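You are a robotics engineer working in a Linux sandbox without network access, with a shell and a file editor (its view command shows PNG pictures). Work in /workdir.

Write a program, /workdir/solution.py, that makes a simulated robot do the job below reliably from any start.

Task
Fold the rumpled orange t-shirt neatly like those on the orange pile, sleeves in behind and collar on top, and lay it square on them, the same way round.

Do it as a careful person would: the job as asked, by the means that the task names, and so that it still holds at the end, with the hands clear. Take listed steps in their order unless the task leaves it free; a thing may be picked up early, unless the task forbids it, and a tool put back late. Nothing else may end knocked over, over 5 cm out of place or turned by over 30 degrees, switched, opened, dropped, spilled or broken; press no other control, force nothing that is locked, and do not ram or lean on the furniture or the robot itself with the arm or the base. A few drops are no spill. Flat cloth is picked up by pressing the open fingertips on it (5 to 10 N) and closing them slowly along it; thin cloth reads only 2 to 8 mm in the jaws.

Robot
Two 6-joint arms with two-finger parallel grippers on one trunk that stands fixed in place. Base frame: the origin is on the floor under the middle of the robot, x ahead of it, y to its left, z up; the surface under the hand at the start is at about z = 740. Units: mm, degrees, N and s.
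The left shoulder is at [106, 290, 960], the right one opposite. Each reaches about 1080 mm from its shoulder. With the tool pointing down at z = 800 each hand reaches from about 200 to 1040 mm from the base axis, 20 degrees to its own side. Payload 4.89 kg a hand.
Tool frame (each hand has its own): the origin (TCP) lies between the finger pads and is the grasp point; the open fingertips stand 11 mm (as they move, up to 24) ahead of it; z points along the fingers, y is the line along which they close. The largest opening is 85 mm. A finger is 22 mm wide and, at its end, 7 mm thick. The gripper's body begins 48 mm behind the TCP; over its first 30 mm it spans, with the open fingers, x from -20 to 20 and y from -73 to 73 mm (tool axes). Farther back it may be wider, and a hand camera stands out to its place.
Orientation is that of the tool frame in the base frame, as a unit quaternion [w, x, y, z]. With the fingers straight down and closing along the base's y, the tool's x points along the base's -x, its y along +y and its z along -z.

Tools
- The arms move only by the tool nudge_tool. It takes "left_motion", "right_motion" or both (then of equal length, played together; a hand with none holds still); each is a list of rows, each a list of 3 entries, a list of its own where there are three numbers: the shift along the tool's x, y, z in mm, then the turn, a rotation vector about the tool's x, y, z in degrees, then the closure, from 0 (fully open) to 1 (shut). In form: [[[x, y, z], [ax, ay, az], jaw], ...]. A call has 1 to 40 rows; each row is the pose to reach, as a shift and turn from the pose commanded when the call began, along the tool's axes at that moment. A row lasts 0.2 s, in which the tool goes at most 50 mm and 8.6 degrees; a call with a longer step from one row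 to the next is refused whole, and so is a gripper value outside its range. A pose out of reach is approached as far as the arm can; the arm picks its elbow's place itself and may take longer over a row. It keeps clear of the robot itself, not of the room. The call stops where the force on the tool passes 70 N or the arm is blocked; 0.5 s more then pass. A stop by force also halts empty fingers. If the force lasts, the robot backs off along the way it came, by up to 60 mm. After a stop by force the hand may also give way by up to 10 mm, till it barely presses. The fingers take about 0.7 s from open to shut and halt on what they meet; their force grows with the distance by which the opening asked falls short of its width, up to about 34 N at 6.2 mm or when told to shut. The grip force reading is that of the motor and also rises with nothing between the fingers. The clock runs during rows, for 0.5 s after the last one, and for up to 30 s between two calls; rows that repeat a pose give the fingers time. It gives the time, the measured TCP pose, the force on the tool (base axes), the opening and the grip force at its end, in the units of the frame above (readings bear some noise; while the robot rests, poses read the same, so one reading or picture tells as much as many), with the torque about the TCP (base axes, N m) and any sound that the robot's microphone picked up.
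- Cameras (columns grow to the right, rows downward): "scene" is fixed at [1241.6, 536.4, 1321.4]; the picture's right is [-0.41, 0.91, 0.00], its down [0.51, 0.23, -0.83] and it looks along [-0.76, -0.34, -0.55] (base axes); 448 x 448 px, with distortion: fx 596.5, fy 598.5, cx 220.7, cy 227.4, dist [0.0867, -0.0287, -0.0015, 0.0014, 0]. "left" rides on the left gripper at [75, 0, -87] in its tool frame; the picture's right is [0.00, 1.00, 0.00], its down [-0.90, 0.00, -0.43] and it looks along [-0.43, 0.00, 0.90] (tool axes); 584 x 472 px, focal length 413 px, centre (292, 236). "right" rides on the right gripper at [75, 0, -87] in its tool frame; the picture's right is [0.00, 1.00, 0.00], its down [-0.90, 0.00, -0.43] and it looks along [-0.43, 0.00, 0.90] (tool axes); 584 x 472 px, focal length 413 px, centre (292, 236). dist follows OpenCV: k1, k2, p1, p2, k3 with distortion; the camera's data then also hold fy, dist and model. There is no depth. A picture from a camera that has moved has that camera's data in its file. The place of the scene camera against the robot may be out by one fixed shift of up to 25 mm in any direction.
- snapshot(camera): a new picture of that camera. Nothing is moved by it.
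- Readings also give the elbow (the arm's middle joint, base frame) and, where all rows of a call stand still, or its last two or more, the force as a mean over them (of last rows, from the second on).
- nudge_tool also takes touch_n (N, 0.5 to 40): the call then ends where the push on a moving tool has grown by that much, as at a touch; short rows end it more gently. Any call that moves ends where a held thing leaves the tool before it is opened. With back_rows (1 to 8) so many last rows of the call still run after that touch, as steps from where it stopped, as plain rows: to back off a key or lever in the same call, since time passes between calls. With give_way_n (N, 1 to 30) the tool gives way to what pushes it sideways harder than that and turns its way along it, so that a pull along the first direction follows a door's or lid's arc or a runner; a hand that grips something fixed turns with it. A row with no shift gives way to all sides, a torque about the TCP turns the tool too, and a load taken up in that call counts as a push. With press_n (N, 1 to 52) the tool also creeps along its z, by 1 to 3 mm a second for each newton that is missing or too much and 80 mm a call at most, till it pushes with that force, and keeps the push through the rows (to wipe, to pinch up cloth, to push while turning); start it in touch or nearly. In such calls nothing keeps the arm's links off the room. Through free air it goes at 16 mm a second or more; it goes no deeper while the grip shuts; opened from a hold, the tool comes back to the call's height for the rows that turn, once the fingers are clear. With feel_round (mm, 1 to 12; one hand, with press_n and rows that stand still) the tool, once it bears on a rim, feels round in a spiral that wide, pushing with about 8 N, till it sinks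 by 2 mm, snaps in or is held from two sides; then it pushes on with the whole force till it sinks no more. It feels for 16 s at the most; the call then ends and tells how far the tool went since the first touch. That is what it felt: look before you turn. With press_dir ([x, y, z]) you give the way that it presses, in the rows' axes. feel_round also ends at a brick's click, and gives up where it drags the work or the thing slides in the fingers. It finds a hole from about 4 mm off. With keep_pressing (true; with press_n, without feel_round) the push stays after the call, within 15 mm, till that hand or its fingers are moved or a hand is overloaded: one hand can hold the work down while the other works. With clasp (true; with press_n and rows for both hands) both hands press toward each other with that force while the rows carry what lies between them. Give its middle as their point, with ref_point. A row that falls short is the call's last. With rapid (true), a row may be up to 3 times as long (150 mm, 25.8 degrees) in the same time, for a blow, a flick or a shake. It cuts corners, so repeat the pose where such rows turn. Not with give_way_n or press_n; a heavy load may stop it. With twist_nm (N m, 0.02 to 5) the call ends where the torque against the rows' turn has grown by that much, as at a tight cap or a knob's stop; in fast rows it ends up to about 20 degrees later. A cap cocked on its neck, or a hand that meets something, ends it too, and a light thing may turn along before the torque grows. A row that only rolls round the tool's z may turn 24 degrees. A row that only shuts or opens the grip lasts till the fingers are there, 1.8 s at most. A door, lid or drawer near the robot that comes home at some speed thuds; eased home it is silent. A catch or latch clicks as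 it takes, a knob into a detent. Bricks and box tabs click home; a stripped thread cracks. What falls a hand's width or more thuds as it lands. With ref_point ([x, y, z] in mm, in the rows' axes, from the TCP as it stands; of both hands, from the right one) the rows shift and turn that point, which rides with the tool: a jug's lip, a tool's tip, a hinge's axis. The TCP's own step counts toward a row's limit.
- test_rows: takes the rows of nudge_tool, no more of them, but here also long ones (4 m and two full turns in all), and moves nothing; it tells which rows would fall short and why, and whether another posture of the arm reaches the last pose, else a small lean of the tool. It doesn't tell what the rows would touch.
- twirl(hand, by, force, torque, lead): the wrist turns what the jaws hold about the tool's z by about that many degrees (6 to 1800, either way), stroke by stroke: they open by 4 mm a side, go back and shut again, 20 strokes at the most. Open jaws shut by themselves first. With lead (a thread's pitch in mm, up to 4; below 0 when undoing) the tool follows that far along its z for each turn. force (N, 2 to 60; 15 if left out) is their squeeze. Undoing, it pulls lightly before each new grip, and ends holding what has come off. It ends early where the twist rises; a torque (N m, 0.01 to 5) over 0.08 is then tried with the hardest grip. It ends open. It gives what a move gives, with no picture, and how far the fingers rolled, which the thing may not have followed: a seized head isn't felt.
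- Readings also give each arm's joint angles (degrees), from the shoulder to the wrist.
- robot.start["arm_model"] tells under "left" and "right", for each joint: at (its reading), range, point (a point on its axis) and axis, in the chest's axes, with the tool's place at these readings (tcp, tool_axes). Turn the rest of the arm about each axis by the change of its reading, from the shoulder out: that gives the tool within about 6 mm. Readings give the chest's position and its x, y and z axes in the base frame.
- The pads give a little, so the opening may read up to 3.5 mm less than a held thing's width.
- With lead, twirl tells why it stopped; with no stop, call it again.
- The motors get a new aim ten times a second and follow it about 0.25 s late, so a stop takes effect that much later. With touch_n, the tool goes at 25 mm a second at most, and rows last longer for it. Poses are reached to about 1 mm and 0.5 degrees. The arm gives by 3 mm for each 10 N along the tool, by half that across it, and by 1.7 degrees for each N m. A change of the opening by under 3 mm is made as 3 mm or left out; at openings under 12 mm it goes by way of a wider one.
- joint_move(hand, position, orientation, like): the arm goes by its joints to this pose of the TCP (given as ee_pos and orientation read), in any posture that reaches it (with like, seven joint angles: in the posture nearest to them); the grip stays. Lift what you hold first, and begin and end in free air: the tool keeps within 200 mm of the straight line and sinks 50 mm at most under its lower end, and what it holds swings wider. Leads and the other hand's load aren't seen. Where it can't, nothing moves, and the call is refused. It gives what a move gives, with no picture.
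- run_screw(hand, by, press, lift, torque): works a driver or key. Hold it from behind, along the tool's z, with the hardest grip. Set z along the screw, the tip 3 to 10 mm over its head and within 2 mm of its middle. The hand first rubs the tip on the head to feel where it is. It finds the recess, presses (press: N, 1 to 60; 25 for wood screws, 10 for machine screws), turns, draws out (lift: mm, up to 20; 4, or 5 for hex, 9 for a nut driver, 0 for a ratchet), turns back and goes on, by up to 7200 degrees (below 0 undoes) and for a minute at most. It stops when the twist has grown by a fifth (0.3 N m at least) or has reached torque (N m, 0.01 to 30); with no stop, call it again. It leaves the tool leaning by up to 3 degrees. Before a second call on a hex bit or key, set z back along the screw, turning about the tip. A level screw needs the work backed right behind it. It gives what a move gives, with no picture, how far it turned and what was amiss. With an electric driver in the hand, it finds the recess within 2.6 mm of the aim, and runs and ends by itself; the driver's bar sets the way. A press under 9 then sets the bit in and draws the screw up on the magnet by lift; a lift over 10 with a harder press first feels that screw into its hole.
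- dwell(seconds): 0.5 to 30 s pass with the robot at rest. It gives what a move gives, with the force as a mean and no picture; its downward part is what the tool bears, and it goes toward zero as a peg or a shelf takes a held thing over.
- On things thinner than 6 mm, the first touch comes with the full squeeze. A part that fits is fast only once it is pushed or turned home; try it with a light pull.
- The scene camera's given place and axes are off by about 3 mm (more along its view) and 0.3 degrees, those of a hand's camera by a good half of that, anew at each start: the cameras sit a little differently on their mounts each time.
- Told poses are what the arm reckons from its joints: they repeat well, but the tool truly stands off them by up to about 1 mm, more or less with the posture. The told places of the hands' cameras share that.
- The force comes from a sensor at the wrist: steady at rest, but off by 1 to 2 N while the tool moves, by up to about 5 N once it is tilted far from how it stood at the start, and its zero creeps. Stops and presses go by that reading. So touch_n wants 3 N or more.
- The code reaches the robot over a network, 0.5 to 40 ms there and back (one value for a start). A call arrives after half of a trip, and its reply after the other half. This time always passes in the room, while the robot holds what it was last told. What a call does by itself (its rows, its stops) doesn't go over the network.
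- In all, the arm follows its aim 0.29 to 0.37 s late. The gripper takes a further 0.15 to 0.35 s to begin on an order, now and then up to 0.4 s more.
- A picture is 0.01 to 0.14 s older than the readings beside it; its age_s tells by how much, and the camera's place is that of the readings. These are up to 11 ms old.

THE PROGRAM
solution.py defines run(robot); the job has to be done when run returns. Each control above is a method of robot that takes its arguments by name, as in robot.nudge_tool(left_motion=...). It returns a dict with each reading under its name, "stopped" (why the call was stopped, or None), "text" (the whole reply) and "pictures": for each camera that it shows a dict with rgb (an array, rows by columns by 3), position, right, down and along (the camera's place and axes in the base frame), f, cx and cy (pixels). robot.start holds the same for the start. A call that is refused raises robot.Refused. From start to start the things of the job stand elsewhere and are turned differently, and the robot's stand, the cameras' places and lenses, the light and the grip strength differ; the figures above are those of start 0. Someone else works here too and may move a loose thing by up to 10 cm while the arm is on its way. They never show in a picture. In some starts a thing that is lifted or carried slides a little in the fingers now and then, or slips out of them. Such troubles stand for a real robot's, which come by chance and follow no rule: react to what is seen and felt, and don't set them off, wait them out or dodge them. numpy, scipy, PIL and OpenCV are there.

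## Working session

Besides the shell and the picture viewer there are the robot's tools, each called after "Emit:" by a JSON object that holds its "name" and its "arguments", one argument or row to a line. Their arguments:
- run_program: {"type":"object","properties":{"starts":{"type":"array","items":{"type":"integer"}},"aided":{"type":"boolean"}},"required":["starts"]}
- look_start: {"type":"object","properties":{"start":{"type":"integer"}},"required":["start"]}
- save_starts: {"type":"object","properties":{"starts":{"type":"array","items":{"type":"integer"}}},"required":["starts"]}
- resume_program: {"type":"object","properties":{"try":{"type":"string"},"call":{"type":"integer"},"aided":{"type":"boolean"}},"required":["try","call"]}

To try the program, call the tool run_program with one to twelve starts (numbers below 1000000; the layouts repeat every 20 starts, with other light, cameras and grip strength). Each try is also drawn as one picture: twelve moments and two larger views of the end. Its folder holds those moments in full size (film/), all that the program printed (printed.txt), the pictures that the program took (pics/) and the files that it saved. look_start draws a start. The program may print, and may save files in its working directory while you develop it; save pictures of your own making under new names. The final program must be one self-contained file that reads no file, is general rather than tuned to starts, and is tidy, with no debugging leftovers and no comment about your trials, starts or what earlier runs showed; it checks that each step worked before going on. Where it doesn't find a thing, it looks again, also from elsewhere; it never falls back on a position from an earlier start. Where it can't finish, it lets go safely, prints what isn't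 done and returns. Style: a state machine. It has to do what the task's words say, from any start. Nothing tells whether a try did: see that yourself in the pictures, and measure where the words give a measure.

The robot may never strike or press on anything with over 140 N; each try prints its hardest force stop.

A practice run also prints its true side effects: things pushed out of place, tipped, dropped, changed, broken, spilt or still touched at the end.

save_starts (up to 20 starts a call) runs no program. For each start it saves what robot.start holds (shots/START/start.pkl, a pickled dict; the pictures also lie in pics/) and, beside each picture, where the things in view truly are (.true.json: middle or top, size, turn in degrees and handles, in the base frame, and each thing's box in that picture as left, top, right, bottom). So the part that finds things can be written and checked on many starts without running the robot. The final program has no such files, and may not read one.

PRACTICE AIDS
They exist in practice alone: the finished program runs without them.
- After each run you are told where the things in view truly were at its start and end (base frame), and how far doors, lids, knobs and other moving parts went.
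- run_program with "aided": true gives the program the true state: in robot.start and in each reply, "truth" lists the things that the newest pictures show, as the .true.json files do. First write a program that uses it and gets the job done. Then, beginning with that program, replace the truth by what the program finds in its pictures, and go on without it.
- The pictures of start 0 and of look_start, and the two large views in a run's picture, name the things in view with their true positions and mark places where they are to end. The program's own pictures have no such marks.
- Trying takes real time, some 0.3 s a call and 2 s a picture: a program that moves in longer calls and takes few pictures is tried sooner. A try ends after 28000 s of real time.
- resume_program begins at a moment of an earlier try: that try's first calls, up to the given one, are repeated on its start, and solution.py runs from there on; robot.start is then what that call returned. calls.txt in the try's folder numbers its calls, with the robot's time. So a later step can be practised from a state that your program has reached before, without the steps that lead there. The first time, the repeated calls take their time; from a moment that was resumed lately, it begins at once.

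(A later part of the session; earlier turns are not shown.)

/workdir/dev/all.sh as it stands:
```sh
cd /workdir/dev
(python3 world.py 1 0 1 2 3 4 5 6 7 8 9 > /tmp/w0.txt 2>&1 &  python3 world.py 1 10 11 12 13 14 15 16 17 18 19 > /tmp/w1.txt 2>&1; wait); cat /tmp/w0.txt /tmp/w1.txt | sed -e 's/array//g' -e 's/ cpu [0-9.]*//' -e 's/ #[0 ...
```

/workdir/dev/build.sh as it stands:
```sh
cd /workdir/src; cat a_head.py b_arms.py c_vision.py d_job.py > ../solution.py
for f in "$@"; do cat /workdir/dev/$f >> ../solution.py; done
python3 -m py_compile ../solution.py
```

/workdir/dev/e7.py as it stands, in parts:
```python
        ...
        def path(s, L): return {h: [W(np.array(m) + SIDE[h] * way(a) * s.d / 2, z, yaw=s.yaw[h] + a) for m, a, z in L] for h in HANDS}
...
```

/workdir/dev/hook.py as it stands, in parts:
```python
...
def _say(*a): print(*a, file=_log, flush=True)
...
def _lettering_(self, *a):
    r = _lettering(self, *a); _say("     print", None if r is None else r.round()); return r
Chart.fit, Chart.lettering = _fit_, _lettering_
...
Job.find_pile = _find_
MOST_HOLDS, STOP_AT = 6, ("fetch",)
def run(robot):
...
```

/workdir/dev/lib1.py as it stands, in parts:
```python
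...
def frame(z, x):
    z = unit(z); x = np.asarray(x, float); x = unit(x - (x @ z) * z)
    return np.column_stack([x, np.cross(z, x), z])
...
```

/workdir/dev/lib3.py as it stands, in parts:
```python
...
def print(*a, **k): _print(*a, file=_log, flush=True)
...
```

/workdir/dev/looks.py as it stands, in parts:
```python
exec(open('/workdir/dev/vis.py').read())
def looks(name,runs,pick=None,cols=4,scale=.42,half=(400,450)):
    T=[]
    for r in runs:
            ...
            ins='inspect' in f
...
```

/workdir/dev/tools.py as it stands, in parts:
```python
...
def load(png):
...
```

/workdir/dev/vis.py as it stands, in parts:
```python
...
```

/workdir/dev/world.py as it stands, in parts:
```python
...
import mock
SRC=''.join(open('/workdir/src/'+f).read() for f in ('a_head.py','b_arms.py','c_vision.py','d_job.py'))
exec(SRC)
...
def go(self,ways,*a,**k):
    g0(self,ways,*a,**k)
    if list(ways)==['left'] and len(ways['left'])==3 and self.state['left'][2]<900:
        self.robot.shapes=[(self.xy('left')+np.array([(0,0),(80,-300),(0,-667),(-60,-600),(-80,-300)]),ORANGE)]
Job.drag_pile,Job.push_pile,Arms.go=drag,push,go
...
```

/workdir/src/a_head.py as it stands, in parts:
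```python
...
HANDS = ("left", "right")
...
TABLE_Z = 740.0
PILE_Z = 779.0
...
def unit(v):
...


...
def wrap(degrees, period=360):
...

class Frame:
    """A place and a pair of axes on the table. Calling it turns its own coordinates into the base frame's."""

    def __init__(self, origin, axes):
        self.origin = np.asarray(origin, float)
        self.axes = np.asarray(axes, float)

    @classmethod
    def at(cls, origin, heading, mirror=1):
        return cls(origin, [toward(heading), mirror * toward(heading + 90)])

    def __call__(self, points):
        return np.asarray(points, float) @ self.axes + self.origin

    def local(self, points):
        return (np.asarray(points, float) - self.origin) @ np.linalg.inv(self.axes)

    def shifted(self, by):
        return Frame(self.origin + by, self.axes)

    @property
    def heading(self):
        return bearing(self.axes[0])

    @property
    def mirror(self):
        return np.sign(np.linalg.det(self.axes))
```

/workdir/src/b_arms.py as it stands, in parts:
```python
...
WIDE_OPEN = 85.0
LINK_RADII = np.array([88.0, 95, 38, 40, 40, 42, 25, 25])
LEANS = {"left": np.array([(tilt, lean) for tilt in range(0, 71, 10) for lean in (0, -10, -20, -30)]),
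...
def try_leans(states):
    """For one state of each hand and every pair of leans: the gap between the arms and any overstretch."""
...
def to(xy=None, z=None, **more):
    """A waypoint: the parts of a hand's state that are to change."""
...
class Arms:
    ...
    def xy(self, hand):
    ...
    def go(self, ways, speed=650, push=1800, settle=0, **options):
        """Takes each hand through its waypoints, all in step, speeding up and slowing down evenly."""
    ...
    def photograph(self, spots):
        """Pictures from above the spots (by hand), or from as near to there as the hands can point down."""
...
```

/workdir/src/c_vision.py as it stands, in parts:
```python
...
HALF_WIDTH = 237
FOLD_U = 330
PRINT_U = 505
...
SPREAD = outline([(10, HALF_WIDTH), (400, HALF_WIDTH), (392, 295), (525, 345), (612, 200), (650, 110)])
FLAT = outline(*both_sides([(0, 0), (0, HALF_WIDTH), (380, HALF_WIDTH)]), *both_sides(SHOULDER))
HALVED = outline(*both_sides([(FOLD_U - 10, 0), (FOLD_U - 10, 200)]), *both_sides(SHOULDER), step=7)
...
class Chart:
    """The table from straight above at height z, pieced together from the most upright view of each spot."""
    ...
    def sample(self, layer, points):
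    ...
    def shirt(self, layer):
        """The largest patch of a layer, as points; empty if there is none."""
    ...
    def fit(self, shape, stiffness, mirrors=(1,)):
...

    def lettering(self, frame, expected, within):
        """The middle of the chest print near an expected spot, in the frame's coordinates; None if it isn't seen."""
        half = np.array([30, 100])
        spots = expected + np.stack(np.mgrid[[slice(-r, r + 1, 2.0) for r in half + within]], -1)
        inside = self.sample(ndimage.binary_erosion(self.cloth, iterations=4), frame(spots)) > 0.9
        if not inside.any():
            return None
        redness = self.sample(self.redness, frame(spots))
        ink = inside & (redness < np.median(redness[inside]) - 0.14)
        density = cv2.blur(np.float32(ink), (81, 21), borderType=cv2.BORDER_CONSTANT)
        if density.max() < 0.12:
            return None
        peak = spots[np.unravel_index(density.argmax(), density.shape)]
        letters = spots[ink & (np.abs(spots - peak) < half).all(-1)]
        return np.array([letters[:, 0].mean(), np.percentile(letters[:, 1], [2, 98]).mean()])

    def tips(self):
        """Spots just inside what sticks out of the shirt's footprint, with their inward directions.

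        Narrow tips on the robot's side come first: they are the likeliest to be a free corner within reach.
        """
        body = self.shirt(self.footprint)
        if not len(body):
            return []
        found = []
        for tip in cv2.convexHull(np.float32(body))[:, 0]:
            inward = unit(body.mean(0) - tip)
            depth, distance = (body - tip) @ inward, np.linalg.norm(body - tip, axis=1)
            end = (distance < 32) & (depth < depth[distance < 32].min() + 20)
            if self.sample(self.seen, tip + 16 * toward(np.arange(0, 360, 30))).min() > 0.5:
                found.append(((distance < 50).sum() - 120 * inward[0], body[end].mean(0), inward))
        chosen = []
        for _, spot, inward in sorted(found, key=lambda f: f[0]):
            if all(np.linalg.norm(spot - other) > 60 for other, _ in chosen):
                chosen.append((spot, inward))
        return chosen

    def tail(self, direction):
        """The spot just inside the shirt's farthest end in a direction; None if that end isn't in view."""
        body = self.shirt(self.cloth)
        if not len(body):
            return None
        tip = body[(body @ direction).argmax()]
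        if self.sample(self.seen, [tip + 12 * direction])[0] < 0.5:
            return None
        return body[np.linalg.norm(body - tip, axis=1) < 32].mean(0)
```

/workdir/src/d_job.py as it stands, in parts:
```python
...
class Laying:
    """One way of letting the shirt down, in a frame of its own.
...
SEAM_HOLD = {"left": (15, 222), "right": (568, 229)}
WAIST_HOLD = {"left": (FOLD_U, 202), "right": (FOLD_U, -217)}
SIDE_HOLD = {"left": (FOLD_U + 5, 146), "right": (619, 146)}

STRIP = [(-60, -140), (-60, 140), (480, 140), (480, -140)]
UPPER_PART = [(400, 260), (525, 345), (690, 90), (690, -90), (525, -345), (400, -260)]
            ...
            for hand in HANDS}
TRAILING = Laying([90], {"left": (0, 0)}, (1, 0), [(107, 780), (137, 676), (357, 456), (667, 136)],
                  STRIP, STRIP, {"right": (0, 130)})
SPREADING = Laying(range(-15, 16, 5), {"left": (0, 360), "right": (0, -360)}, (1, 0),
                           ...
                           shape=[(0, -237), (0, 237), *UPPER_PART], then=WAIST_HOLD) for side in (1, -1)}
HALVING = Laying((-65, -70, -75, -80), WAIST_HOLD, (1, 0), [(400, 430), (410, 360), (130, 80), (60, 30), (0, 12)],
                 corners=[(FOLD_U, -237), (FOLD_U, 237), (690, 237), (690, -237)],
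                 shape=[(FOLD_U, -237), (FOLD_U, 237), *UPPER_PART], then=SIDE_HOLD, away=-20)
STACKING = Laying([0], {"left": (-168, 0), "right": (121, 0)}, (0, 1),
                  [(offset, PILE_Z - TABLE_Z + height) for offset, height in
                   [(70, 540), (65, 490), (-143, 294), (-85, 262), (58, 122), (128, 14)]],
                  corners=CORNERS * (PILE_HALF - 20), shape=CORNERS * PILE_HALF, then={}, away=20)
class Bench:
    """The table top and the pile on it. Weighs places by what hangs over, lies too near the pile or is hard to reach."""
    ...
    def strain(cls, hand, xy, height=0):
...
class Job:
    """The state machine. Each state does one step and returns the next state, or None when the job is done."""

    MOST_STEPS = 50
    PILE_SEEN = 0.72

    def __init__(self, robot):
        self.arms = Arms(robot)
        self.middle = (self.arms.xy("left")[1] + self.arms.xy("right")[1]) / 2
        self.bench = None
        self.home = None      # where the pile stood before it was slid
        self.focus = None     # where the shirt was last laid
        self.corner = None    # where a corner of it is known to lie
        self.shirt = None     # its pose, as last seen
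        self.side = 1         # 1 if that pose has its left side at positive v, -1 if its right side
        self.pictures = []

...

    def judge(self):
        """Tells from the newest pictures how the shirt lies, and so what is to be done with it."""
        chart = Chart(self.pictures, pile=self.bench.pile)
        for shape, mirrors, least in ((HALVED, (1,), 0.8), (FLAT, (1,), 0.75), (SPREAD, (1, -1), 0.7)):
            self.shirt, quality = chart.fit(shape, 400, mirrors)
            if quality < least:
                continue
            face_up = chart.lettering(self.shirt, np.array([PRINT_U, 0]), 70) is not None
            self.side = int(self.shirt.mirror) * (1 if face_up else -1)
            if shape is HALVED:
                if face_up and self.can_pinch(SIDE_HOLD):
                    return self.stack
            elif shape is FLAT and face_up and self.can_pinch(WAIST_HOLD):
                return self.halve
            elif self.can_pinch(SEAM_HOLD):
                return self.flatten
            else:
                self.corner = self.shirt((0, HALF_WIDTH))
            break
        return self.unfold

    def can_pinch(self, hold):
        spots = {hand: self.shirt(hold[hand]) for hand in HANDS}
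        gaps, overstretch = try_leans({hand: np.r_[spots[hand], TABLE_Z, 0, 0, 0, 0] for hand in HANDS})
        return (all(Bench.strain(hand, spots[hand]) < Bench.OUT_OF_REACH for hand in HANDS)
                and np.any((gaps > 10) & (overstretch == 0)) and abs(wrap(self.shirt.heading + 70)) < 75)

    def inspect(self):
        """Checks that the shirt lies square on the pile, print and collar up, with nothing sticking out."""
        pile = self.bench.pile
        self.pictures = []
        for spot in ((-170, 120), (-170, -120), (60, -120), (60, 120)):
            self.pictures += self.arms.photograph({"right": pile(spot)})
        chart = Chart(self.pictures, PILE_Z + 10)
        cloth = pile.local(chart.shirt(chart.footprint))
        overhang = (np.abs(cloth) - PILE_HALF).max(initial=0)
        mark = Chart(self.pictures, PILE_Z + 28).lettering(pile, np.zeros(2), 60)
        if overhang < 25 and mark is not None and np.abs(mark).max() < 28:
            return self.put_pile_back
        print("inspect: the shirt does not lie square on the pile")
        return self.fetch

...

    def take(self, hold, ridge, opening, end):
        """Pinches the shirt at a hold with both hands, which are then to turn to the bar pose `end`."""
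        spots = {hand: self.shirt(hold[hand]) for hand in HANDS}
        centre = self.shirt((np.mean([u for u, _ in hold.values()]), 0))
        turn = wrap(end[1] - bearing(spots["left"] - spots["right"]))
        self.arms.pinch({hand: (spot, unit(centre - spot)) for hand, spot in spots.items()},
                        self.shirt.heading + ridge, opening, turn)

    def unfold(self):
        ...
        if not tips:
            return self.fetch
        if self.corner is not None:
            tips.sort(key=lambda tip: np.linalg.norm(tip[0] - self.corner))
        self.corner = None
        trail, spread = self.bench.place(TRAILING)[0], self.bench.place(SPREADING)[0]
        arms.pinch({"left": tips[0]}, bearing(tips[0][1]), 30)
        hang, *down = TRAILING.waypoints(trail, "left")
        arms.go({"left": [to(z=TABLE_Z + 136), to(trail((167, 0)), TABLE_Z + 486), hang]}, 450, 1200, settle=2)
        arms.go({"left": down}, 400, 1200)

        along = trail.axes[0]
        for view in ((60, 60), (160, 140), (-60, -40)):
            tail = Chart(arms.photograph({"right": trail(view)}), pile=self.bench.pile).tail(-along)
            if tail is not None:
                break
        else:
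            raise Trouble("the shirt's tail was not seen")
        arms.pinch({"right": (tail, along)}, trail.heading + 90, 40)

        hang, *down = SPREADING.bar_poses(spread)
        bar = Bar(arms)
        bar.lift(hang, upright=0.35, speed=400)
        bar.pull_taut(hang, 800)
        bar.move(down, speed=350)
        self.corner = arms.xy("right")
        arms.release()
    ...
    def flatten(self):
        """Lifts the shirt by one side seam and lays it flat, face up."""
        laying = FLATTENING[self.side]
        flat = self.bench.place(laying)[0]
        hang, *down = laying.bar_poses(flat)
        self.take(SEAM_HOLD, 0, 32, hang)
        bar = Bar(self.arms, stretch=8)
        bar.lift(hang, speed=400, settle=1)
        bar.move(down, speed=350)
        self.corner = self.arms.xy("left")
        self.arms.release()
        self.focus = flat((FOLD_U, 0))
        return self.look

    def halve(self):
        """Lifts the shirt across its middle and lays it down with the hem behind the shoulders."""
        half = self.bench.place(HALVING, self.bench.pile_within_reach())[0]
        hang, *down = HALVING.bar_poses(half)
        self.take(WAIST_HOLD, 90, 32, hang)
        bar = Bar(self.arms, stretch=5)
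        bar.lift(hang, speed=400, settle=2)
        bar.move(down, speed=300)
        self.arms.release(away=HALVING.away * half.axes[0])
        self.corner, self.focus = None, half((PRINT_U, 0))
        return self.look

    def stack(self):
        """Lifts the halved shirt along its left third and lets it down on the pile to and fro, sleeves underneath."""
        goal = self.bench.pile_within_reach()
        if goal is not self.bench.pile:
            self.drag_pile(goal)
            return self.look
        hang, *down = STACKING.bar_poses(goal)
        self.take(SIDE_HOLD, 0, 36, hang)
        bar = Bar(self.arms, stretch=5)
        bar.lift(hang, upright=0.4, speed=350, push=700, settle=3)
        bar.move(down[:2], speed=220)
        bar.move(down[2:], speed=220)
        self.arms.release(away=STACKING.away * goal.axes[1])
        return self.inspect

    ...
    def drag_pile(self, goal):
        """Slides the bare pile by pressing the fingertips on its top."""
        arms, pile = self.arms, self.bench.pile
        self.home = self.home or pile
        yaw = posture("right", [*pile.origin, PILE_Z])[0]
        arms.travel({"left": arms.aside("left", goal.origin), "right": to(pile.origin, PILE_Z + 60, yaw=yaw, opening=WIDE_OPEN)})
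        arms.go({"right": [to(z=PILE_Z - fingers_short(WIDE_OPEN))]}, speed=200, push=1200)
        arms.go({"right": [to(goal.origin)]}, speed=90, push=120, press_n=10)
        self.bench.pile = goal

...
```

```bash
cd /workdir/dev; cat > /tmp/ink.py <<'E'
exec(open('/workdir/dev/vis.py').read())
for r in ('60','61','62','77','66','69'):
    for f in sorted(glob.glob(f'/workdir/runs/019_start{r}/look*_judge.pkl'))[:7]:
        pics,tr,pile=pickle.load(open(f,'rb')); ch=Chart(pics,pile=Frame(*pile))
        inside=ndimage.binary_erosion(ch.cloth,iterations=4)
        med=np.median(ch.redness[inside]); out=[]
        for th in (.14,.2,.26):
            ink=inside&(ch.redness<med-th); out.append((int(ink.sum()*4),int(cv2.blur(np.float32(ink),(25,25)).max()*2500)))
        print(r,os.path.basename(f),round(float(med),2),out)
E
python3 /tmp/ink.py
```

```text
Traceback (most recent call last):
  File "/tmp/ink.py", line 1, in <module>
    exec(open('/workdir/dev/vis.py').read())
    ~~~~^^^^^^^^^^^^^^^^^^^^^^^^^^^^^^^^^^^^
  File "<string>", line 3, in <module>
ModuleNotFoundError: No module named 'tools'
```

```bash
cd /workdir/dev; PYTHONPATH=. python3 /tmp/ink.py
```

```text
Traceback (most recent call last):
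  File "/tmp/ink.py", line 1, in <module>
    exec(open('/workdir/dev/vis.py').read())
    ~~~~^^^^^^^^^^^^^^^^^^^^^^^^^^^^^^^^^^^^
  File "<string>", line 2, in <module>
  File "<string>", line 13, in <module>
ModuleNotFoundError: No module named 'cv2'
```

```bash
cd /workdir/dev; echo $PYTHONPATH; cp /tmp/ink.py ink.py; python3 ink.py
```

```text
60 look1_judge.pkl 0.7 [(732, 200), (56, 36), (0, 0)]
60 look2_judge.pkl 0.69 [(1876, 916), (800, 524), (256, 236)]
60 look3_judge.pkl 0.69 [(1740, 788), (724, 476), (236, 212)]
60 look4_judge.pkl 0.69 [(2072, 944), (804, 496), (236, 216)]
61 look1_judge.pkl 0.76 [(428, 204), (128, 92), (20, 16)]
61 look2_judge.pkl 0.74 [(1972, 1016), (976, 624), (320, 272)]
61 look3_judge.pkl 0.71 [(1300, 724), (456, 356), (180, 168)]
61 look4_judge.pkl 0.72 [(1896, 876), (780, 372), (204, 156)]
62 look1_judge.pkl 0.63 [(532, 240), (28, 27), (0, 0)]
62 look2_judge.pkl 0.63 [(2396, 1168), (1152, 719), (376, 328)]
62 look3_judge.pkl 0.64 [(2540, 1112), (1328, 728), (460, 380)]
62 look4_judge.pkl 0.67 [(2012, 1136), (892, 688), (376, 356)]
62 look5_judge.pkl 0.67 [(2112, 1172), (920, 719), (364, 352)]
62 look6_judge.pkl 0.67 [(2040, 1104), (856, 692), (344, 332)]
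77 look1_judge.pkl 0.71 [(804, 388), (200, 164), (48, 48)]
77 look2_judge.pkl 0.69 [(2580, 1244), (1340, 744), (468, 348)]
77 look3_judge.pkl 0.69 [(2624, 1140), (1444, 744), (476, 364)]
77 look4_judge.pkl 0.7 [(2108, 952), (876, 564), (272, 260)]
77 look5_judge.pkl 0.7 [(2152, 983), (868, 536), (276, 264)]
66 look1_judge.pkl 0.75 [(696, 464), (324, 324), (220, 220)]
66 look2_judge.pkl 0.72 [(212, 212), (24, 24), (0, 0)]
66 look3_judge.pkl 0.73 [(16, 8), (0, 0), (0, 0)]
66 look4_judge.pkl 0.72 [(2232, 1112), (1024, 644), (320, 280)]
66 look5_judge.pkl 0.74 [(1764, 868), (540, 436), (176, 176)]
66 look6_judge.pkl 0.72 [(32, 32), (0, 0), (0, 0)]
66 look7_judge.pkl 0.72 [(0, 0), (0, 0), (0, 0)]
69 look1_judge.pkl 0.67 [(736, 400), (64, 52), (16, 16)]
69 look2_judge.pkl 0.67 [(388, 308), (40, 40), (0, 0)]
69 look3_judge.pkl 0.61 [(0, 0), (0, 0), (0, 0)]
69 look4_judge.pkl 0.61 [(448, 312), (152, 136), (32, 32)]
69 look5_judge.pkl 0.63 [(1564, 812), (656, 340), (232, 164)]
69 look6_judge.pkl 0.62 [(1436, 728), (592, 332), (224, 168)]
69 look7_judge.pkl 0.62 [(1612, 800), (664, 352), (256, 172)]
```

```bash
cd /workdir/src; python3 - <<'E'
import re
def sub(f,a,b):
    s=open(f).read(); assert s.count(a)==1,(f,a,s.count(a)); open(f,'w').write(s.replace(a,b))
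sub('b_arms.py',"LINK_RADII = np.array([88.0, 95, 38, 40, 40, 42, 25, 25])","LINK_RADII = np.array([88.0, 95, 38, 43, 43, 45, 25, 25])")
s=open('c_vision.py').read()
a=s.index('    def lettering'); b=s.index('    def tips')
s=s[:a]+'''    def lettering(self, frame, expected, within):
        """The chest print near an expected spot: how much of it shows (mm²), and its middle in the frame's coordinates."""
        half = np.array([30, 100])
        spots = expected + np.stack(np.mgrid[[slice(-r, r + 1, self.CELL) for r in half + within]], -1)
        inside = self.sample(ndimage.binary_erosion(self.cloth, iterations=4), frame(spots)) > 0.9
        redness = self.sample(self.redness, frame(spots))
        ink = inside & (redness < (np.median(redness[inside]) if inside.any() else 0) - 0.14)
        density = cv2.blur(np.float32(ink), (81, 21), borderType=cv2.BORDER_CONSTANT)
        peak = spots[np.unravel_index(density.argmax(), density.shape)]
        letters = spots[ink & (np.abs(spots - peak) < half).all(-1)]
        if not len(letters):
            return 0, expected
        return len(letters) * self.CELL ** 2, np.array([letters[:, 0].mean(), np.percentile(letters[:, 1], [2, 98]).mean()])

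'''+s[b:]
a=s.index('    def tail')
s=s[:a]+'''    def far_end(self, start, within=np.inf):
        """The spot just inside the shirt's end that lies farthest from `start`; None if that end isn't in view.

        `within` is a distance from `start` beyond which the cloth does not count.
        """
        body = self.shirt(self.cloth)
        if not len(body):
            return None
        tip = body[np.linalg.norm(body - start, axis=1).argmax()]
        if self.sample(self.seen, [tip + 12 * unit(tip - start)])[0] < 0.5:
            return None
        return body[np.linalg.norm(body - tip, axis=1) < 32].mean(0)
'''
s=s.replace(", within=np.inf):","):").replace('''in view.

        `within` is a distance from `start` beyond which the cloth does not count.
        """''','in view."""')
s+='''
    def corner(self, near, outward):
        """The spot just inside the corner of the cloth that points `outward` near a place; None if no cloth is there."""
        body = self.GRID[self.cloth]
        body = body[np.linalg.norm(body - near, axis=1) < 110]
        if not len(body):
            return None
        tip = body[(body @ outward).argmax()]
        return body[np.linalg.norm(body - tip, axis=1) < 32].mean(0)
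'''
open('c_vision.py','w').write(s)

f='d_job.py'
sub(f,'SIDE_HOLD = {"left": (FOLD_U + 5, 146), "right": (619, 146)}','SIDE_HOLD = {"left": (FOLD_U + 5, 137), "right": (604, 137)}')
sub(f,'''TRAILING = Laying([90], {"left": (0, 0)}, (1, 0), [(107, 780), (137, 676), (357, 456), (667, 136)],
                  STRIP, STRIP, {"right": (0, 130)})''','''TRAILING = Laying([90], {"left": (0, 0)}, (1, 0), [(20, 790), (200, 660), (710, 136), (770, 120)],
                  STRIP, STRIP, {"right": (40, -50)})''')
sub(f,'STRIP = [(-60, -140), (-60, 140), (480, 140), (480, -140)]','STRIP = [(-40, -140), (-40, 140), (540, 140), (540, -140)]')
sub(f,'[(400, 430), (410, 360), (130, 80), (60, 30), (0, 12)]','[(440, 430), (450, 355), (380, 305), (160, 80), (90, 30), (0, 14)]')
sub(f,'{"left": (-168, 0), "right": (121, 0)}','{"left": (-169, 0), "right": (105, 0)}')
sub(f,'[(70, 540), (65, 490), (-143, 294), (-85, 262), (58, 122), (128, 14)]','[(70, 530), (65, 480), (-143, 284), (-85, 252), (53, 117), (112, 15)]')
s=open(f).read()
a=s.index('    def judge'); b=s.index('    def inspect')
s=s[:a]+'''    def judge(self):
        """Tells from the newest pictures how the shirt lies, and so what is to be done with it."""
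        chart = Chart(self.pictures, pile=self.bench.pile)
        for shape, mirrors, least in ((HALVED, (1,), 0.8), (FLAT, (1,), 0.75), (SPREAD, (1, -1), 0.6)):
            self.shirt, quality = chart.fit(shape, 400, mirrors)
            if quality > least:
                break
        else:
            return self.unfold
        ink, mark = chart.lettering(self.shirt, np.array([PRINT_U, 0]), 70)
        even = ink > self.WHOLE_PRINT and abs(mark[1]) < 25
        if shape is HALVED:
            return self.stack if even and self.aim_at(SIDE_HOLD, chart) else self.unfold
        if shape is FLAT and even and self.aim_at(WAIST_HOLD, chart):
            return self.halve

        # A flat shirt that lies face down is lifted by the seam last held, an uneven one by the other.
        face_up = ink > self.SOME_PRINT
        if shape is FLAT and self.corner is not None and (self.shirt.local(self.corner)[1] > 0) == face_up:
            self.shirt = self.shirt.mirrored()
        self.side = int(self.shirt.mirror) * (1 if face_up else -1)
        self.corner = chart.corner(self.shirt((0, HALF_WIDTH)), unit(self.shirt((-4, 3)) - self.shirt.origin))
        if self.corner is not None and self.aim_at({**SEAM_HOLD, "left": self.shirt.local(self.corner)}, chart):
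            return self.flatten
        return self.unfold

    def aim_at(self, hold, chart):
        """Notes where a hold lies on the table. Tells whether there is cloth there and both hands can get at it."""
        spots = self.spots = {hand: self.shirt(hold[hand]) for hand in HANDS}
        gaps, overstretch = try_leans({hand: np.r_[spots[hand], TABLE_Z, 0, 0, 0, 0] for hand in HANDS})
        return (all(Bench.strain(hand, spots[hand]) < Bench.OUT_OF_REACH for hand in HANDS)
                and chart.sample(chart.cloth, list(spots.values())).min() > 0.5
                and np.any((gaps > 10) & (overstretch == 0)) and abs(wrap(self.shirt.heading + 70)) < 75)

'''+s[b:]
open(f,'w').write(s)
sub(f,'''    PILE_SEEN = 0.72
''','''    PILE_SEEN = 0.72
    SOME_PRINT, WHOLE_PRINT = 100, 800
''')
sub(f,'''        self.side = 1 ''','''        self.spots = None     # where each hand is to pinch it
        self.side = 1 ''')
sub(f,'''        mark = Chart(self.pictures, PILE_Z + 28).lettering(pile, np.zeros(2), 60)
        if overhang < 25 and mark is not None and np.abs(mark).max() < 28:''','''        ink, mark = Chart(self.pictures, PILE_Z + 28).lettering(pile, np.zeros(2), 60)
        if overhang < 25 and ink > self.WHOLE_PRINT and np.abs(mark).max() < 28:''')
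sub(f,'''    def take(self, hold, ridge, opening, end):
        """Pinches the shirt at a hold with both hands, which are then to turn to the bar pose `end`."""
        spots = {hand: self.shirt(hold[hand]) for hand in HANDS}
        centre = self.shirt((np.mean([u for u, _ in hold.values()]), 0))
''','''    def take(self, ridge, opening, end):
        """Pinches the shirt at the spots aimed at with both hands, which are then to turn to the bar pose `end`."""
        spots = self.spots
        centre = self.shirt(self.shirt.local(list(spots.values())).mean(0) * [1, 0])
''')
sub(f,'self.take(SEAM_HOLD, 0, 32, hang)','self.take(0, 32, hang)')
sub(f,'self.take(WAIST_HOLD, 90, 32, hang)','self.take(90, 32, hang)')
sub(f,'self.take(SIDE_HOLD, 0, 36, hang)','self.take(0, 60, hang)  # a wide pinch takes the hem underneath as well')
sub(f,'to(trail((167, 0)), TABLE_Z + 486)','to(trail((80, 0)), TABLE_Z + 486)')
sub(f,'''        along = trail.axes[0]
        for view in ((60, 60), (160, 140), (-60, -40)):
            tail = Chart(arms.photograph({"right": trail(view)}), pile=self.bench.pile).tail(-along)''','''        for view in ((100, 60), (200, 140), (-20, -40)):
            tail = Chart(arms.photograph({"right": trail(view)}), pile=self.bench.pile).far_end(arms.xy("left"))''')
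sub(f,'(tail, along)','(tail, trail.axes[0])')
sub(f,'''        arms.go({"right": [to(goal.origin)]}, speed=90, push=120, press_n=10)''','''        end = goal.origin + self.SHEAR * unit(goal.origin - pile.origin)
        arms.go({"right": [to(end)]}, speed=90, push=120, press_n=10)''')
sub(f,'''    SOME_PRINT, WHOLE''','''    SHEAR = 22    # how far the fingers go before the pile follows them
    SOME_PRINT, WHOLE''')
sub('a_head.py','''    @property
    def heading''','''    def mirrored(self):
        return Frame(self.origin, self.axes * [[1], [-1]])

    @property
    def heading''')
sub('../dev/hook.py','''_say("     print", None if r is None else r.round())''','''_say("     print", r[0], r[1].round())''')
sub('../dev/world.py',"(80,-300),(0,-667),(-60,-600)","(80,-300),(50,-730),(-60,-680)")
E
cd ../dev; bash all.sh
```

```text
layout 0
 drag [ -45. -307.]
 unfold 54s (([634., 18.]), 74, ([430., 318.]), -15, 338) l[729, 403]y-39 r[673, 76]y0
 flatten 74s (([670., 582.]), -90, 233) l[515, 633]y124 r[823, 179]y14t13l0
 halve 94s (([659., 299.]), -75, 239) l[872, 252]y-0t10l0 r[453, 252]y-0
start 0 call 83 LOW left [794. 329. 762.]
start 0 call 83 LOW right [862. 70. 762.]
 stack 117s (87, 4) l[794, 330]y-75 r[864, 70]y42t6l0
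 push [ 45. 307.]
layout 1
 unfold 39s (([538., 82.]), 67, ([430., 334.]), -15, 456) l[547, 122]y-29 r[577, 139]y0
 flatten 59s (([610., 670.]), -90, 180) l[515, 649]y124 r[823, 195]y17t15l0
start 1 call 57 CLOSE 5 [780. 422. 827.] [371. 312. 827.]
 halve 78s (([587., 351.]), -75, 182) l[812, 340]y-0 r[393, 340]y-0t0l10
start 1 call 68 LOW left [721. 381. 762.]
start 1 call 68 LOW right [791. 120. 762.]
 stack 101s (87, 5) l[720, 382]y-75 r[790, 121]y-75
layout 2
 unfold 39s (([ 502., -286.]), 67, ([394., -94.]), 5, 58) l[553, -414]y-33t12l0 r[541, -228]y0
 flatten 59s (([610., 242.]), -90, 69) l[367, 231]y-36 r[811, -90]y-36
 halve 79s (([595., 217.]), -80, 93) l[812, -88]y-0 r[393, -88]y-0
 drag [ 18. 360.]
 stack 93s r[732, -764]y-38
start 2 call 79 LOW left [731. 234. 762.]
start 2 call 79 LOW right [778. -31. 762.]
 stack 116s (86, 8) l[730, 236]y-80 r[778, -30]y-80
 push [ -19. -360.]
layout 3
 unfold 38s (([502., -12.]), 63, ([370., 204.]), -5, 87) l[494, -88]y-7 r[541, 46]y0
 flatten 59s (([610., 576.]), -90, 82) l[400, 528]y134 r[781, 136]y134
 halve 79s (([557., 313.]), -65, 102) l[812, 246]y0 r[393, 246]y0
 drag [-19. 98.]
 stack 90s r[566, -385]y-12
start 3 call 79 LOW left [684. 365. 762.]
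start 3 call 79 LOW right [798. 120. 762.]
 stack 114s (68, 25) l[684, 367]y-65 r[798, 122]y-65
 push [ 19. -98.]
layout 4
 unfold 38s (([502., 2.]), 63, ([370., 266.]), -5, 213) l[479, 191]y-21 r[541, 60]y-0
 flatten 58s (([610., 626.]), -90, 89) l[400, 590]y134 r[781, 198]y5t8l0
 halve 78s (([569., 291.]), -65, 90) l[812, 296]y-0 r[393, 296]y-0
start 4 call 68 LOW left [695. 343. 762.]
start 4 call 68 LOW right [810. 99. 762.]
 stack 102s (109, 66) l[694, 344]y-65 r[809, 100]y-65
layout 5
 unfold 38s (([538., 10.]), 66, ([370., 286.]), -5, 266) l[589, 219]y-36 r[577, 68]y0
 flatten 58s (([610., 622.]), -90, 103) l[400, 610]y134 r[781, 218]y14t11l0
 halve 78s (([603., 288.]), -70, 104) l[812, 292]y-0 r[393, 292]y-0
start 5 call 68 LOW left [734. 329. 762.]
start 5 call 68 LOW right [826. 76. 762.]
 stack 102s (83, 38) l[734, 331]y-70 r[826, 77]y-70
layout 6
 unfold 38s (([502., 18.]), 64, ([370., 258.]), -5, 214) l[432, 79]y-30 r[541, 76]y0
 flatten 58s (([610., 618.]), -90, 96) l[400, 582]y134 r[781, 190]y-0t7l0
 halve 79s (([569., 295.]), -65, 95) l[812, 288]y-0 r[393, 288]y-0
start 6 call 68 LOW left [696. 347. 762.]
start 6 call 68 LOW right [810. 102. 762.]
 stack 101s (84, 3) l[696, 349]y-65 r[810, 104]y-65
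layout 7
 unfold 38s (([538., -4.]), 66, ([370., 260.]), -5, 198) l[621, -4]y-17 r[577, 54]y-0
 flatten 58s (([610., 620.]), -90, 84) l[400, 584]y134 r[781, 192]y1t7l0
 halve 79s (([603., 286.]), -70, 83) l[812, 290]y-0 r[393, 290]y-0
start 7 call 68 LOW left [734. 328. 762.]
start 7 call 68 LOW right [826. 74. 762.]
 stack 102s (80, 6) l[734, 329]y-70 r[826, 75]y-70
layout 8
 unfold 39s (([502., -4.]), 63, ([370., 200.]), -5, 83) l[549, 26]y-17 r[541, 54]y0
 flatten 59s (([610., 596.]), -90, 77) l[400, 524]y134 r[781, 132]y134
 halve 79s (([557., 309.]), -65, 103) l[812, 266]y-0 r[393, 266]y-0
 drag [-38. 93.]
 stack 90s r[639, -385]y-10
start 8 call 79 LOW left [683. 361. 762.]
start 8 call 79 LOW right [798. 117. 762.]
 stack 115s (73, 84) l[682, 362]y-65 r[797, 118]y-65
 push [ 38. -93.]
layout 9
 unfold 38s (([634., -18.]), 74, ([430., 234.]), -15, 131) l[651, 31]y-35 r[673, 39]y0
 flatten 58s (([670., 570.]), -90, 196) l[515, 549]y124 r[824, 95]y124t2l0
start 9 call 57 CLOSE 2 [851. 407. 848.] [443. 298. 848.]
 halve 78s (([659., 335.]), -75, 363) l[872, 240]y-0t10l0 r[453, 240]y-0
 drag [-34. 94.]
 stack 89s r[729, -333]y-4
start 9 call 79 LOW left [794. 365. 762.]
start 9 call 79 LOW right [860. 105. 761.]
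 stack 113s (78, 58) l[794, 366]y-75 r[863, 106]y36t10l0
 push [ 34. -94.]
layout 10
 unfold 38s (([502., 6.]), 63, ([370., 282.]), -5, 263) l[434, 65]y-30 r[541, 64]y-0
 flatten 58s (([610., 618.]), -90, 91) l[400, 606]y134 r[781, 214]y13t10l0
 halve 78s (([603., 284.]), -70, 91) l[812, 288]y-0 r[393, 288]y-0
start 10 call 68 LOW left [734. 326. 762.]
start 10 call 68 LOW right [826. 72. 762.]
 stack 101s (80, 2) l[734, 327]y-70 r[826, 73]y-70
layout 11
 unfold 38s (([586., 56.]), 70, ([370., 272.]), -5, 238) l[597, 109]y-2 r[625, 114]y0
 flatten 58s (([622., 632.]), -90, 160) l[400, 596]y134 r[781, 204]y9t9l0
 halve 78s (([603., 310.]), -70, 163) l[824, 302]y-0 r[405, 302]y-0
start 11 call 68 LOW left [734. 351. 762.]
start 11 call 68 LOW right [824. 100. 762.]
 stack 101s (90, 6) l[733, 353]y-70 r[825, 98]y83t2l0
layout 12
 unfold 38s (([538., 22.]), 66, ([370., 274.]), -5, 233) l[584, 176]y-17 r[577, 80]y0
 flatten 58s (([610., 622.]), -90, 106) l[400, 598]y134 r[781, 206]y10t9l0
 halve 79s (([591., 300.]), -70, 109) l[812, 292]y-0 r[393, 292]y-0
start 12 call 68 LOW left [722. 342. 762.]
start 12 call 68 LOW right [814. 88. 762.]
 stack 103s (77, 67) l[722, 343]y-70 r[814, 89]y-70
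layout 13
 unfold 39s (([502., -6.]), 63, ([370., 210.]), -5, 101) l[504, 9]y-33 r[541, 52]y0
 flatten 59s (([610., 582.]), -90, 76) l[400, 534]y134 r[781, 142]y134
 halve 79s (([587., 251.]), -75, 78) l[812, 252]y0 r[393, 252]y0
start 13 call 68 LOW left [721. 281. 762.]
start 13 call 68 LOW right [791. 20. 762.]
 stack 102s (73, 31) l[721, 282]y-75 r[791, 22]y-75
layout 14
 unfold 39s (([ 502., -320.]), 68, ([ 370., -140.]), 0, 57) l[546, -374]y-24t4l0 r[541, -262]y-0
 flatten 59s (([610., 232.]), -90, 72) l[371, 187]y-41 r[786, -172]y-41
 halve 79s (([551., 225.]), -75, 167) l[812, -98]y-0 r[393, -98]y-0
 drag [ 17. 480.]
 stack 95s r[659, -795]y-43
start 14 call 79 LOW left [685. 255. 762.]
start 14 call 79 LOW right [755. -6. 762.]
 stack 119s (78, 88) l[685, 256]y-75 r[755, -4]y-75
 push [ -17. -480.]
layout 15
 unfold 39s (([ 634., -132.]), 74, ([406., 84.]), -10, 77) l[686, -227]y-3 r[673, -74]y0
 flatten 59s (([670., 468.]), -90, 96) l[464, 406]y-51 r[810, -20]y-51
 halve 79s (([659., 305.]), -75, 270) l[872, 139]y0 r[453, 138]y0t0l10
 drag [-46. 215.]
 stack 91s r[933, -500]y-14
start 15 call 79 LOW left [795. 335. 762.]
start 15 call 79 LOW right [862. 75. 762.]
 stack 114s (93, 104) l[794, 336]y-75 r[864, 76]y40t7l0
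 push [ 46. -215.]
layout 16
 unfold 38s (([586., -12.]), 70, ([406., 180.]), -10, 65) l[612, 18]y-8 r[625, 45]y0
 flatten 58s (([682., 468.]), -90, 78) l[464, 502]y129 r[810, 76]y129
 halve 78s (([603., 290.]), -70, 109) l[884, 138]y0 r[465, 138]y0t0l10
 drag [-29. 178.]
 stack 90s r[794, -481]y-15
start 16 call 79 LOW left [734. 331. 762.]
start 16 call 79 LOW right [826. 77. 762.]
 stack 114s (84, 7) l[734, 333]y-70 r[826, 79]y-70
 push [ 29. -178.]
layout 17
 unfold 38s (([502., -4.]), 63, ([370., 200.]), -5, 89) l[524, 32]y-40 r[541, 54]y0
 flatten 59s (([610., 560.]), -90, 75) l[400, 524]y134 r[781, 132]y134
 halve 79s (([587., 229.]), -75, 77) l[812, 231]y0 r[393, 230]y0
start 17 call 68 LOW left [721. 259. 762.]
start 17 call 68 LOW right [791. -2. 762.]
 stack 103s (70, 287) l[721, 260]y-75 r[791, 0]y-75
layout 18
 unfold 38s (([538., -32.]), 66, ([358., 172.]), 0, 96) l[629, -53]y-35 r[577, 26]y0
 flatten 59s (([634., 532.]), -90, 80) l[359, 499]y139 r[774, 140]y139
 halve 79s (([619., 207.]), -80, 79) l[836, 202]y0 r[417, 202]y0
start 18 call 68 LOW left [755. 224. 762.]
start 18 call 68 LOW right [802. -41. 762.]
 stack 102s (78, 26) l[754, 226]y-80 r[802, -40]y-80
layout 19
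 unfold 38s (([586., 20.]), 70, ([370., 260.]), -5, 209) l[603, 69]y-30 r[625, 77]y-0
 flatten 58s (([622., 608.]), -90, 122) l[400, 584]y134 r[781, 192]y1t7l0
 halve 78s (([603., 286.]), -70, 118) l[824, 278]y-0 r[405, 278]y-0
start 19 call 68 LOW left [734. 328. 762.]
start 19 call 68 LOW right [826. 74. 762.]
 stack 102s (80, 58) l[734, 329]y-70 r[826, 75]y-70
```

```bash
cd /workdir/dev; sed -i 's/MOST_HOLDS, STOP_AT = 6/MOST_HOLDS, STOP_AT = 6/' hook.py; bash build.sh hook.py
```

```text
(no output)
```

Emit:
{"name": "run_program", "arguments": {
  "starts": [63,64,65,67,70,75],
  "aided": true
}}

```text
start 63: the program ran to its end; ended at 161 s after 95 calls; force stops 0; side effects: none; picture: runs/030_start63/film.png
truly, at the start (base frame, mm): orange t-shirt middle [630.0, -117.0, 781.0], its own corners (two of the hem, then the upper outer ends) [[490.0, -87.0, 742.0], [628.0, -99.0, 741.0], [552.0, -202.0, 743.0], [553.0, -45.0, 741.0]], the middle of its top edge [770.0, -112.0, 749.0], 13% lying open; folded orange t-shirt middle [567.0, -387.0, 769.0], turned -79.0 degrees; folded orange t-shirt middle [583.0, -384.0, 749.0], turned -82.0 degrees
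truly, at the end (base frame, mm): orange t-shirt middle [564.0, -390.0, 795.0], its own corners (two of the hem, then the upper outer ends) [[695.0, -298.0, 781.0], [701.0, -387.0, 781.0], [581.0, -357.0, 787.0], [608.0, -397.0, 796.0]], the middle of its top edge [744.0, -361.0, 798.0], 28% lying open
The shirt lies folded on the pile.
sim 160.6 real 1192

start 64: the program ran to its end; ended at 150 s after 83 calls; force stops 0; side effects: none; picture: runs/030_start64/film.png
truly, at the start (base frame, mm): orange t-shirt middle [605.0, 131.0, 781.0], its own corners (two of the hem, then the upper outer ends) [[476.0, 193.0, 742.0], [608.0, 149.0, 741.0], [509.0, 67.0, 743.0], [547.0, 219.0, 741.0]], the middle of its top edge [743.0, 103.0, 749.0], 13% lying open
truly, at the end (base frame, mm): orange t-shirt middle [806.0, -280.0, 792.0], its own corners (two of the hem, then the upper outer ends) [[941.0, -213.0, 781.0], [936.0, -311.0, 781.0], [853.0, -245.0, 780.0], [860.0, -309.0, 790.0]], the middle of its top edge [994.0, -254.0, 781.0], 29% lying open; folded orange t-shirt middle [824.0, -276.0, 769.0], turned -83.0 degrees; folded orange t-shirt middle [840.0, -275.0, 749.0], turned -85.0 degrees
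The shirt lies folded on the pile.
sim 149.9 real 1134

start 65: the program ran to its end; ended at 141 s after 79 calls; force stops 0; side effects: none; picture: runs/030_start65/film.png
truly, at the start (base frame, mm): orange t-shirt middle [705.0, 142.0, 781.0], its own corners (two of the hem, then the upper outer ends) [[585.0, 221.0, 742.0], [710.0, 160.0, 741.0], [601.0, 91.0, 743.0], [659.0, 237.0, 741.0]], the middle of its top edge [837.0, 96.0, 749.0], 13% lying open; folded orange t-shirt middle [763.0, -268.0, 769.0], turned -81.0 degrees; folded orange t-shirt middle [779.0, -264.0, 749.0], turned -84.0 degrees
truly, at the end (base frame, mm): orange t-shirt middle [745.0, -276.0, 791.0], its own corners (two of the hem, then the upper outer ends) [[889.0, -200.0, 781.0], [899.0, -283.0, 781.0], [779.0, -248.0, 780.0], [790.0, -306.0, 797.0]], the middle of its top edge [916.0, -249.0, 781.0], 28% lying open; folded orange t-shirt middle [763.0, -268.0, 769.0], turned -81.0 degrees; folded orange t-shirt middle [779.0, -264.0, 749.0], turned -84.0 degrees
The shirt lies folded on the pile.
sim 140.6 real 1018

start 67: the program ran to its end; ended at 162 s after 94 calls; force stops 0; side effects: none; picture: runs/030_start67/film.png
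truly, at the start (base frame, mm): orange t-shirt middle [751.0, -55.0, 781.0], its own corners (two of the hem, then the upper outer ends) [[619.0, -2.0, 742.0], [753.0, -36.0, 741.0], [660.0, -126.0, 743.0], [688.0, 29.0, 741.0]], the middle of its top edge [890.0, -73.0, 749.0], 13% lying open; folded orange t-shirt middle [700.0, -374.0, 769.0], turned -106.0 degrees; folded orange t-shirt middle [712.0, -377.0, 749.0], turned -109.0 degrees
truly, at the end (base frame, mm): orange t-shirt middle [677.0, -372.0, 795.0], its own corners (two of the hem, then the upper outer ends) [[835.0, -382.0, 781.0], [794.0, -431.0, 781.0], [718.0, -351.0, 780.0], [711.0, -412.0, 789.0]], the middle of its top edge [844.0, -439.0, 785.0], 27% lying open
The shirt lies folded on the pile.
sim 161.8 real 1190

start 70: the program ran to its end; ended at 140 s after 80 calls; force stops 0; side effects: none; picture: runs/030_start70/film.png
truly, at the start (base frame, mm): orange t-shirt middle [549.0, -15.0, 781.0], its own corners (two of the hem, then the upper outer ends) [[433.0, 67.0, 742.0], [555.0, 2.0, 741.0], [444.0, -63.0, 743.0], [507.0, 81.0, 741.0]], the middle of its top edge [680.0, -67.0, 749.0], 13% lying open; folded orange t-shirt middle [701.0, -354.0, 769.0], turned -107.0 degrees; folded orange t-shirt middle [713.0, -357.0, 749.0], turned -110.0 degrees
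truly, at the end (base frame, mm): orange t-shirt middle [682.0, -348.0, 793.0], its own corners (two of the hem, then the upper outer ends) [[843.0, -351.0, 781.0], [801.0, -397.0, 781.0], [717.0, -355.0, 780.0], [721.0, -380.0, 800.0]], the middle of its top edge [849.0, -418.0, 783.0], 28% lying open
The shirt lies folded on the pile.
sim 139.5 real 1000

start 75: the program ran to its end; ended at 238 s after 136 calls; force stops 0; side effects: none; picture: runs/030_start75/film.png
truly, at the start (base frame, mm): orange t-shirt middle [824.0, -233.0, 781.0], its own corners (two of the hem, then the upper outer ends) [[681.0, -227.0, 742.0], [819.0, -215.0, 741.0], [761.0, -329.0, 743.0], [736.0, -175.0, 741.0]], the middle of its top edge [961.0, -204.0, 749.0], 13% lying open
truly, at the end (base frame, mm): orange t-shirt middle [476.0, 75.0, 739.0], its own corners (two of the hem, then the upper outer ends) [[536.0, 364.0, 744.0], [726.0, 80.0, 754.0], [368.0, -180.0, 574.0], [563.0, 25.0, 753.0]], the middle of its top edge [521.0, -121.0, 742.0], 39% lying open
unfold: the fingers caught no cloth
sim 237.9 real 1999
```

```bash
cd /workdir/dev; python3 fin.py f 030_start63 030_start64 030_start65 030_start67 030_start70; python3 looks.py l 030_start63 030_start64 030_start65 030_start67 030_start70; cut -c1-170 ../runs/030_start75/log.txt | grep -v "find_pile\|   pile\|look ->\|unfold ->"
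```

```text
     fit pile 0.89
#12 [8s 21r] survey -> make_room l:[400, 441, 1260, 0, 0, 0] w85.2 r:[400, -719, 1260, 0, 0, 0] w85.2
#12 [8s 27r] make_room -> judge l:[400, 441, 1260, 0, 0, 0] w85.2 r:[400, -719, 1260, 0, 0, 0] w85.2
     fit halved 0.23
     fit flat 0.16
     fit spread 0.3
#12 [8s 35r] judge -> unfold l:[400, 441, 1260, 0, 0, 0] w85.2 r:[400, -719, 1260, 0, 0, 0] w85.2
   truth [503, 200] [[400, 301], [511, 217], [392, 172], [476, 303]] [624, 130] [[561, 305], [397, 301], [450, 102], [628, 136]] 0.13 881.0
#15 [25s 102r]   pinch  l:[697, -240, 742, 9, 0, 0] w4.0 r:[420, -690, 1100, 0, 0, 0] w85.2
#22 [41s 297r]   pinch  l:[634, 634, 860, 9, 0, 0] w3.6 r:[750, -62, 742, 0, 0, 0] w3.6
#23 [44s 329r]   lift 705 l:[920, 359, 1246, -11, 0, 0] w3.6 r:[798, -335, 1246, -19, 0, 0] w3.6
#25 [46s 346r]   pull_taut 743 l:[924, 383, 1246, -11, 0, 0] w3.6 r:[794, -359, 1246, -19, 0, 0] w3.6
#27 [52s 403r]   release  l:[471, 458, 822, -11, 0, 0] w40.4 r:[341, -274, 822, -19, 0, 0] w40.4
     fit halved 0.53
     fit flat 0.44
     fit spread 0.9
     print 1956.0 [505. -10.]
#35 [57s 437r] judge -> flatten l:[420, 450, 1100, 0, 0, 0] w85.2 r:[799, -487, 1180, 0, 0, 0] w85.2
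   frame [301. 359.] -55 [1. 1.] 1
   truth [397, 35] [[-1, 204], [441, 173], [565, -274], [524, 333]] [655, -26] [[-1, 197], [556, -279], [678, 49], [508, 354]] 0.64 772.0
#38 [68s 490r]   pinch  l:[480, 456, 741, 125, 0, 0] w3.6 r:[816, 25, 742, 125, 0, 0] w2.4
#39 [72s 535r]   lift 554 l:[429, 450, 1380, 87, 0, 0] w3.6 r:[429, -105, 1380, 87, 0, 0] w2.4
#41 [77s 586r]   release  l:[909, 450, 822, 87, 0, 0] w39.6 r:[909, -105, 822, 87, 0, 0] w40.4
#41 [77s 586r] flatten -> look l:[909, 450, 822, 87, 0, 0] w39.6 r:[909, -105, 822, 87, 0, 0] w40.4
     fit halved 0.5
     fit flat 0.8
     print 2248.0 [491.   2.]
#49 [84s 600r] judge -> halve l:[420, 450, 1100, 0, 0, 0] w85.2 r:[803, -484, 1180, 0, 0, 0] w85.2
   frame [699. 447.] -93 [0.96 0.96] 1
   truth [341, 9] [[-39, 219], [-16, -150], [483, -172], [536, 171]] [653, -6] [[-35, 226], [-20, -158], [607, -220], [591, 252]] 0.8 774.0
#52 [94s 666r]   pinch  l:[877, 120, 742, -3, 0, 0] w3.2 r:[475, 141, 744, -3, 0, 10] w3.6
#53 [98s 743r]   lift 407 l:[963, -73, 1170, 15, 0, 0] w3.2 r:[569, -178, 1170, 15, 0, 10] w3.6
#55 [105s 895r]   release  l:[844, 371, 824, 15, 0, 0] w40.4 r:[450, 266, 824, 15, 0, 0] w40.4
#55 [105s 895r] halve -> look l:[844, 371, 824, 15, 0, 0] w40.4 r:[450, 266, 824, 15, 0, 0] w40.4
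     fit halved 0.73
     fit flat 0.46
     fit spread 0.45
#63 [111s 908r] judge -> unfold l:[420, 450, 1100, 0, 0, 0] w84.8 r:[803, -484, 1180, 0, 0, 0] w85.2
   truth [369, 98] [[92, 215], [531, 327], [633, 193], [88, 79]] [338, 257] [[187, -102], [643, 9], [530, 330], [92, 215]] 0.51 774.0
#69 [126s 1054r]   pinch  l:[450, 230, 743, -19, 0, 0] w3.2 r:[420, -450, 1100, 0, 0, 0] w85.2
#76 [143s 1250r]   pinch  l:[634, 634, 860, -19, 0, 0] w2.4 r:[726, 140, 742, 0, 0, 0] w2.0
#77 [146s 1289r]   lift 502 l:[903, 259, 1246, -40, 0, 0] w2.4 r:[815, -235, 1246, -21, 0, 0] w2.0
#81 [150s 1324r]   pull_taut 588 l:[911, 307, 1246, -40, 0, 0] w2.4 r:[807, -282, 1246, -21, 0, 0] w2.0
#83 [156s 1386r]   release  l:[457, 382, 822, -40, 0, 0] w40.4 r:[355, -198, 822, -21, 0, 0] w40.0
     fit halved 0.56
     fit flat 0.4
     fit spread 0.59
#91 [162s 1405r] judge -> unfold l:[420, 450, 1100, 0, 0, 0] w84.8 r:[803, -483, 1180, 0, 0, 0] w85.2
   truth [303, 129] [[155, -110], [228, 231], [486, 327], [0, 156]] [274, 24] [[600, 231], [144, -114], [-18, 177], [507, 341]] 0.36 781.0
#94 [171s 1452r]   pinch  l:[404, -143, 741, -120, 0, 0] w2.0 r:[420, -592, 1100, 0, 0, 0] w85.2
#101 [188s 1689r]   pinch  l:[634, 634, 860, -120, 0, 0] w2.0 r:[723, -21, 743, 0, 0, 0] w3.6
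#102 [191s 1728r]   lift 661 l:[916, 337, 1246, -138, 0, 0] w2.0 r:[802, -313, 1246, -18, 0, 0] w3.6
#105 [194s 1761r]   pull_taut 723 l:[923, 373, 1246, -138, 0, 0] w2.0 r:[795, -349, 1246, -18, 0, 0] w3.6
#107 [200s 1830r]   release  l:[469, 448, 822, -137, 0, 0] w40.0 r:[343, -264, 822, -18, 0, 0] w40.4
     fit halved 0.51
     fit flat 0.37
     fit spread 0.54
#115 [206s 1858r] judge -> unfold l:[420, 450, 1100, 0, 0, 0] w83.2 r:[803, -484, 1180, 0, 0, 0] w83.6
   truth [280, 166] [[577, 152], [326, -78], [-11, 235], [251, 70]] [99, 88] [[629, 228], [-15, 236], [51, 61], [627, 99]] 0.4 775.0
#124 [230s 1973r] unfold TROUBLE the fingers caught no cloth l:[385, -179, 717, -118, 0, 0] w0.0 r:[420, -643, 1100, 0, 0, 0] w83.6
#124 [230s 1973r] recover -> survey l:[385, -179, 717, -118, 0, 0] w0.0 r:[420, -643, 1100, 0, 0, 0] w83.6
     fit pile 0.95
#136 [238s 1996r] survey -> make_room l:[400, 441, 1260, 0, 0, 0] w85.2 r:[400, -719, 1260, 0, 0, 0] w83.6
#136 [238s 1997r] make_room -> judge l:[400, 441, 1260, 0, 0, 0] w85.2 r:[400, -719, 1260, 0, 0, 0] w83.6
     fit halved 0.52
     fit flat 0.37
     fit spread 0.51
#136 [238s 1999r] judge -> unfold l:[400, 441, 1260, 0, 0, 0] w85.2 r:[400, -719, 1260, 0, 0, 0] w83.6
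   truth [281, 165] [[577, 158], [333, -80], [11, 225], [248, 71]] [97, 86] [[626, 235], [6, 229], [46, 65], [628, 107]] 0.39 775.0
dev stop at unfold
#136 [238s 1999r] put_pile_back -> None l:[400, 441, 1260, 0, 0, 0] w85.2 r:[400, -719, 1260, 0, 0, 0] w83.6
```

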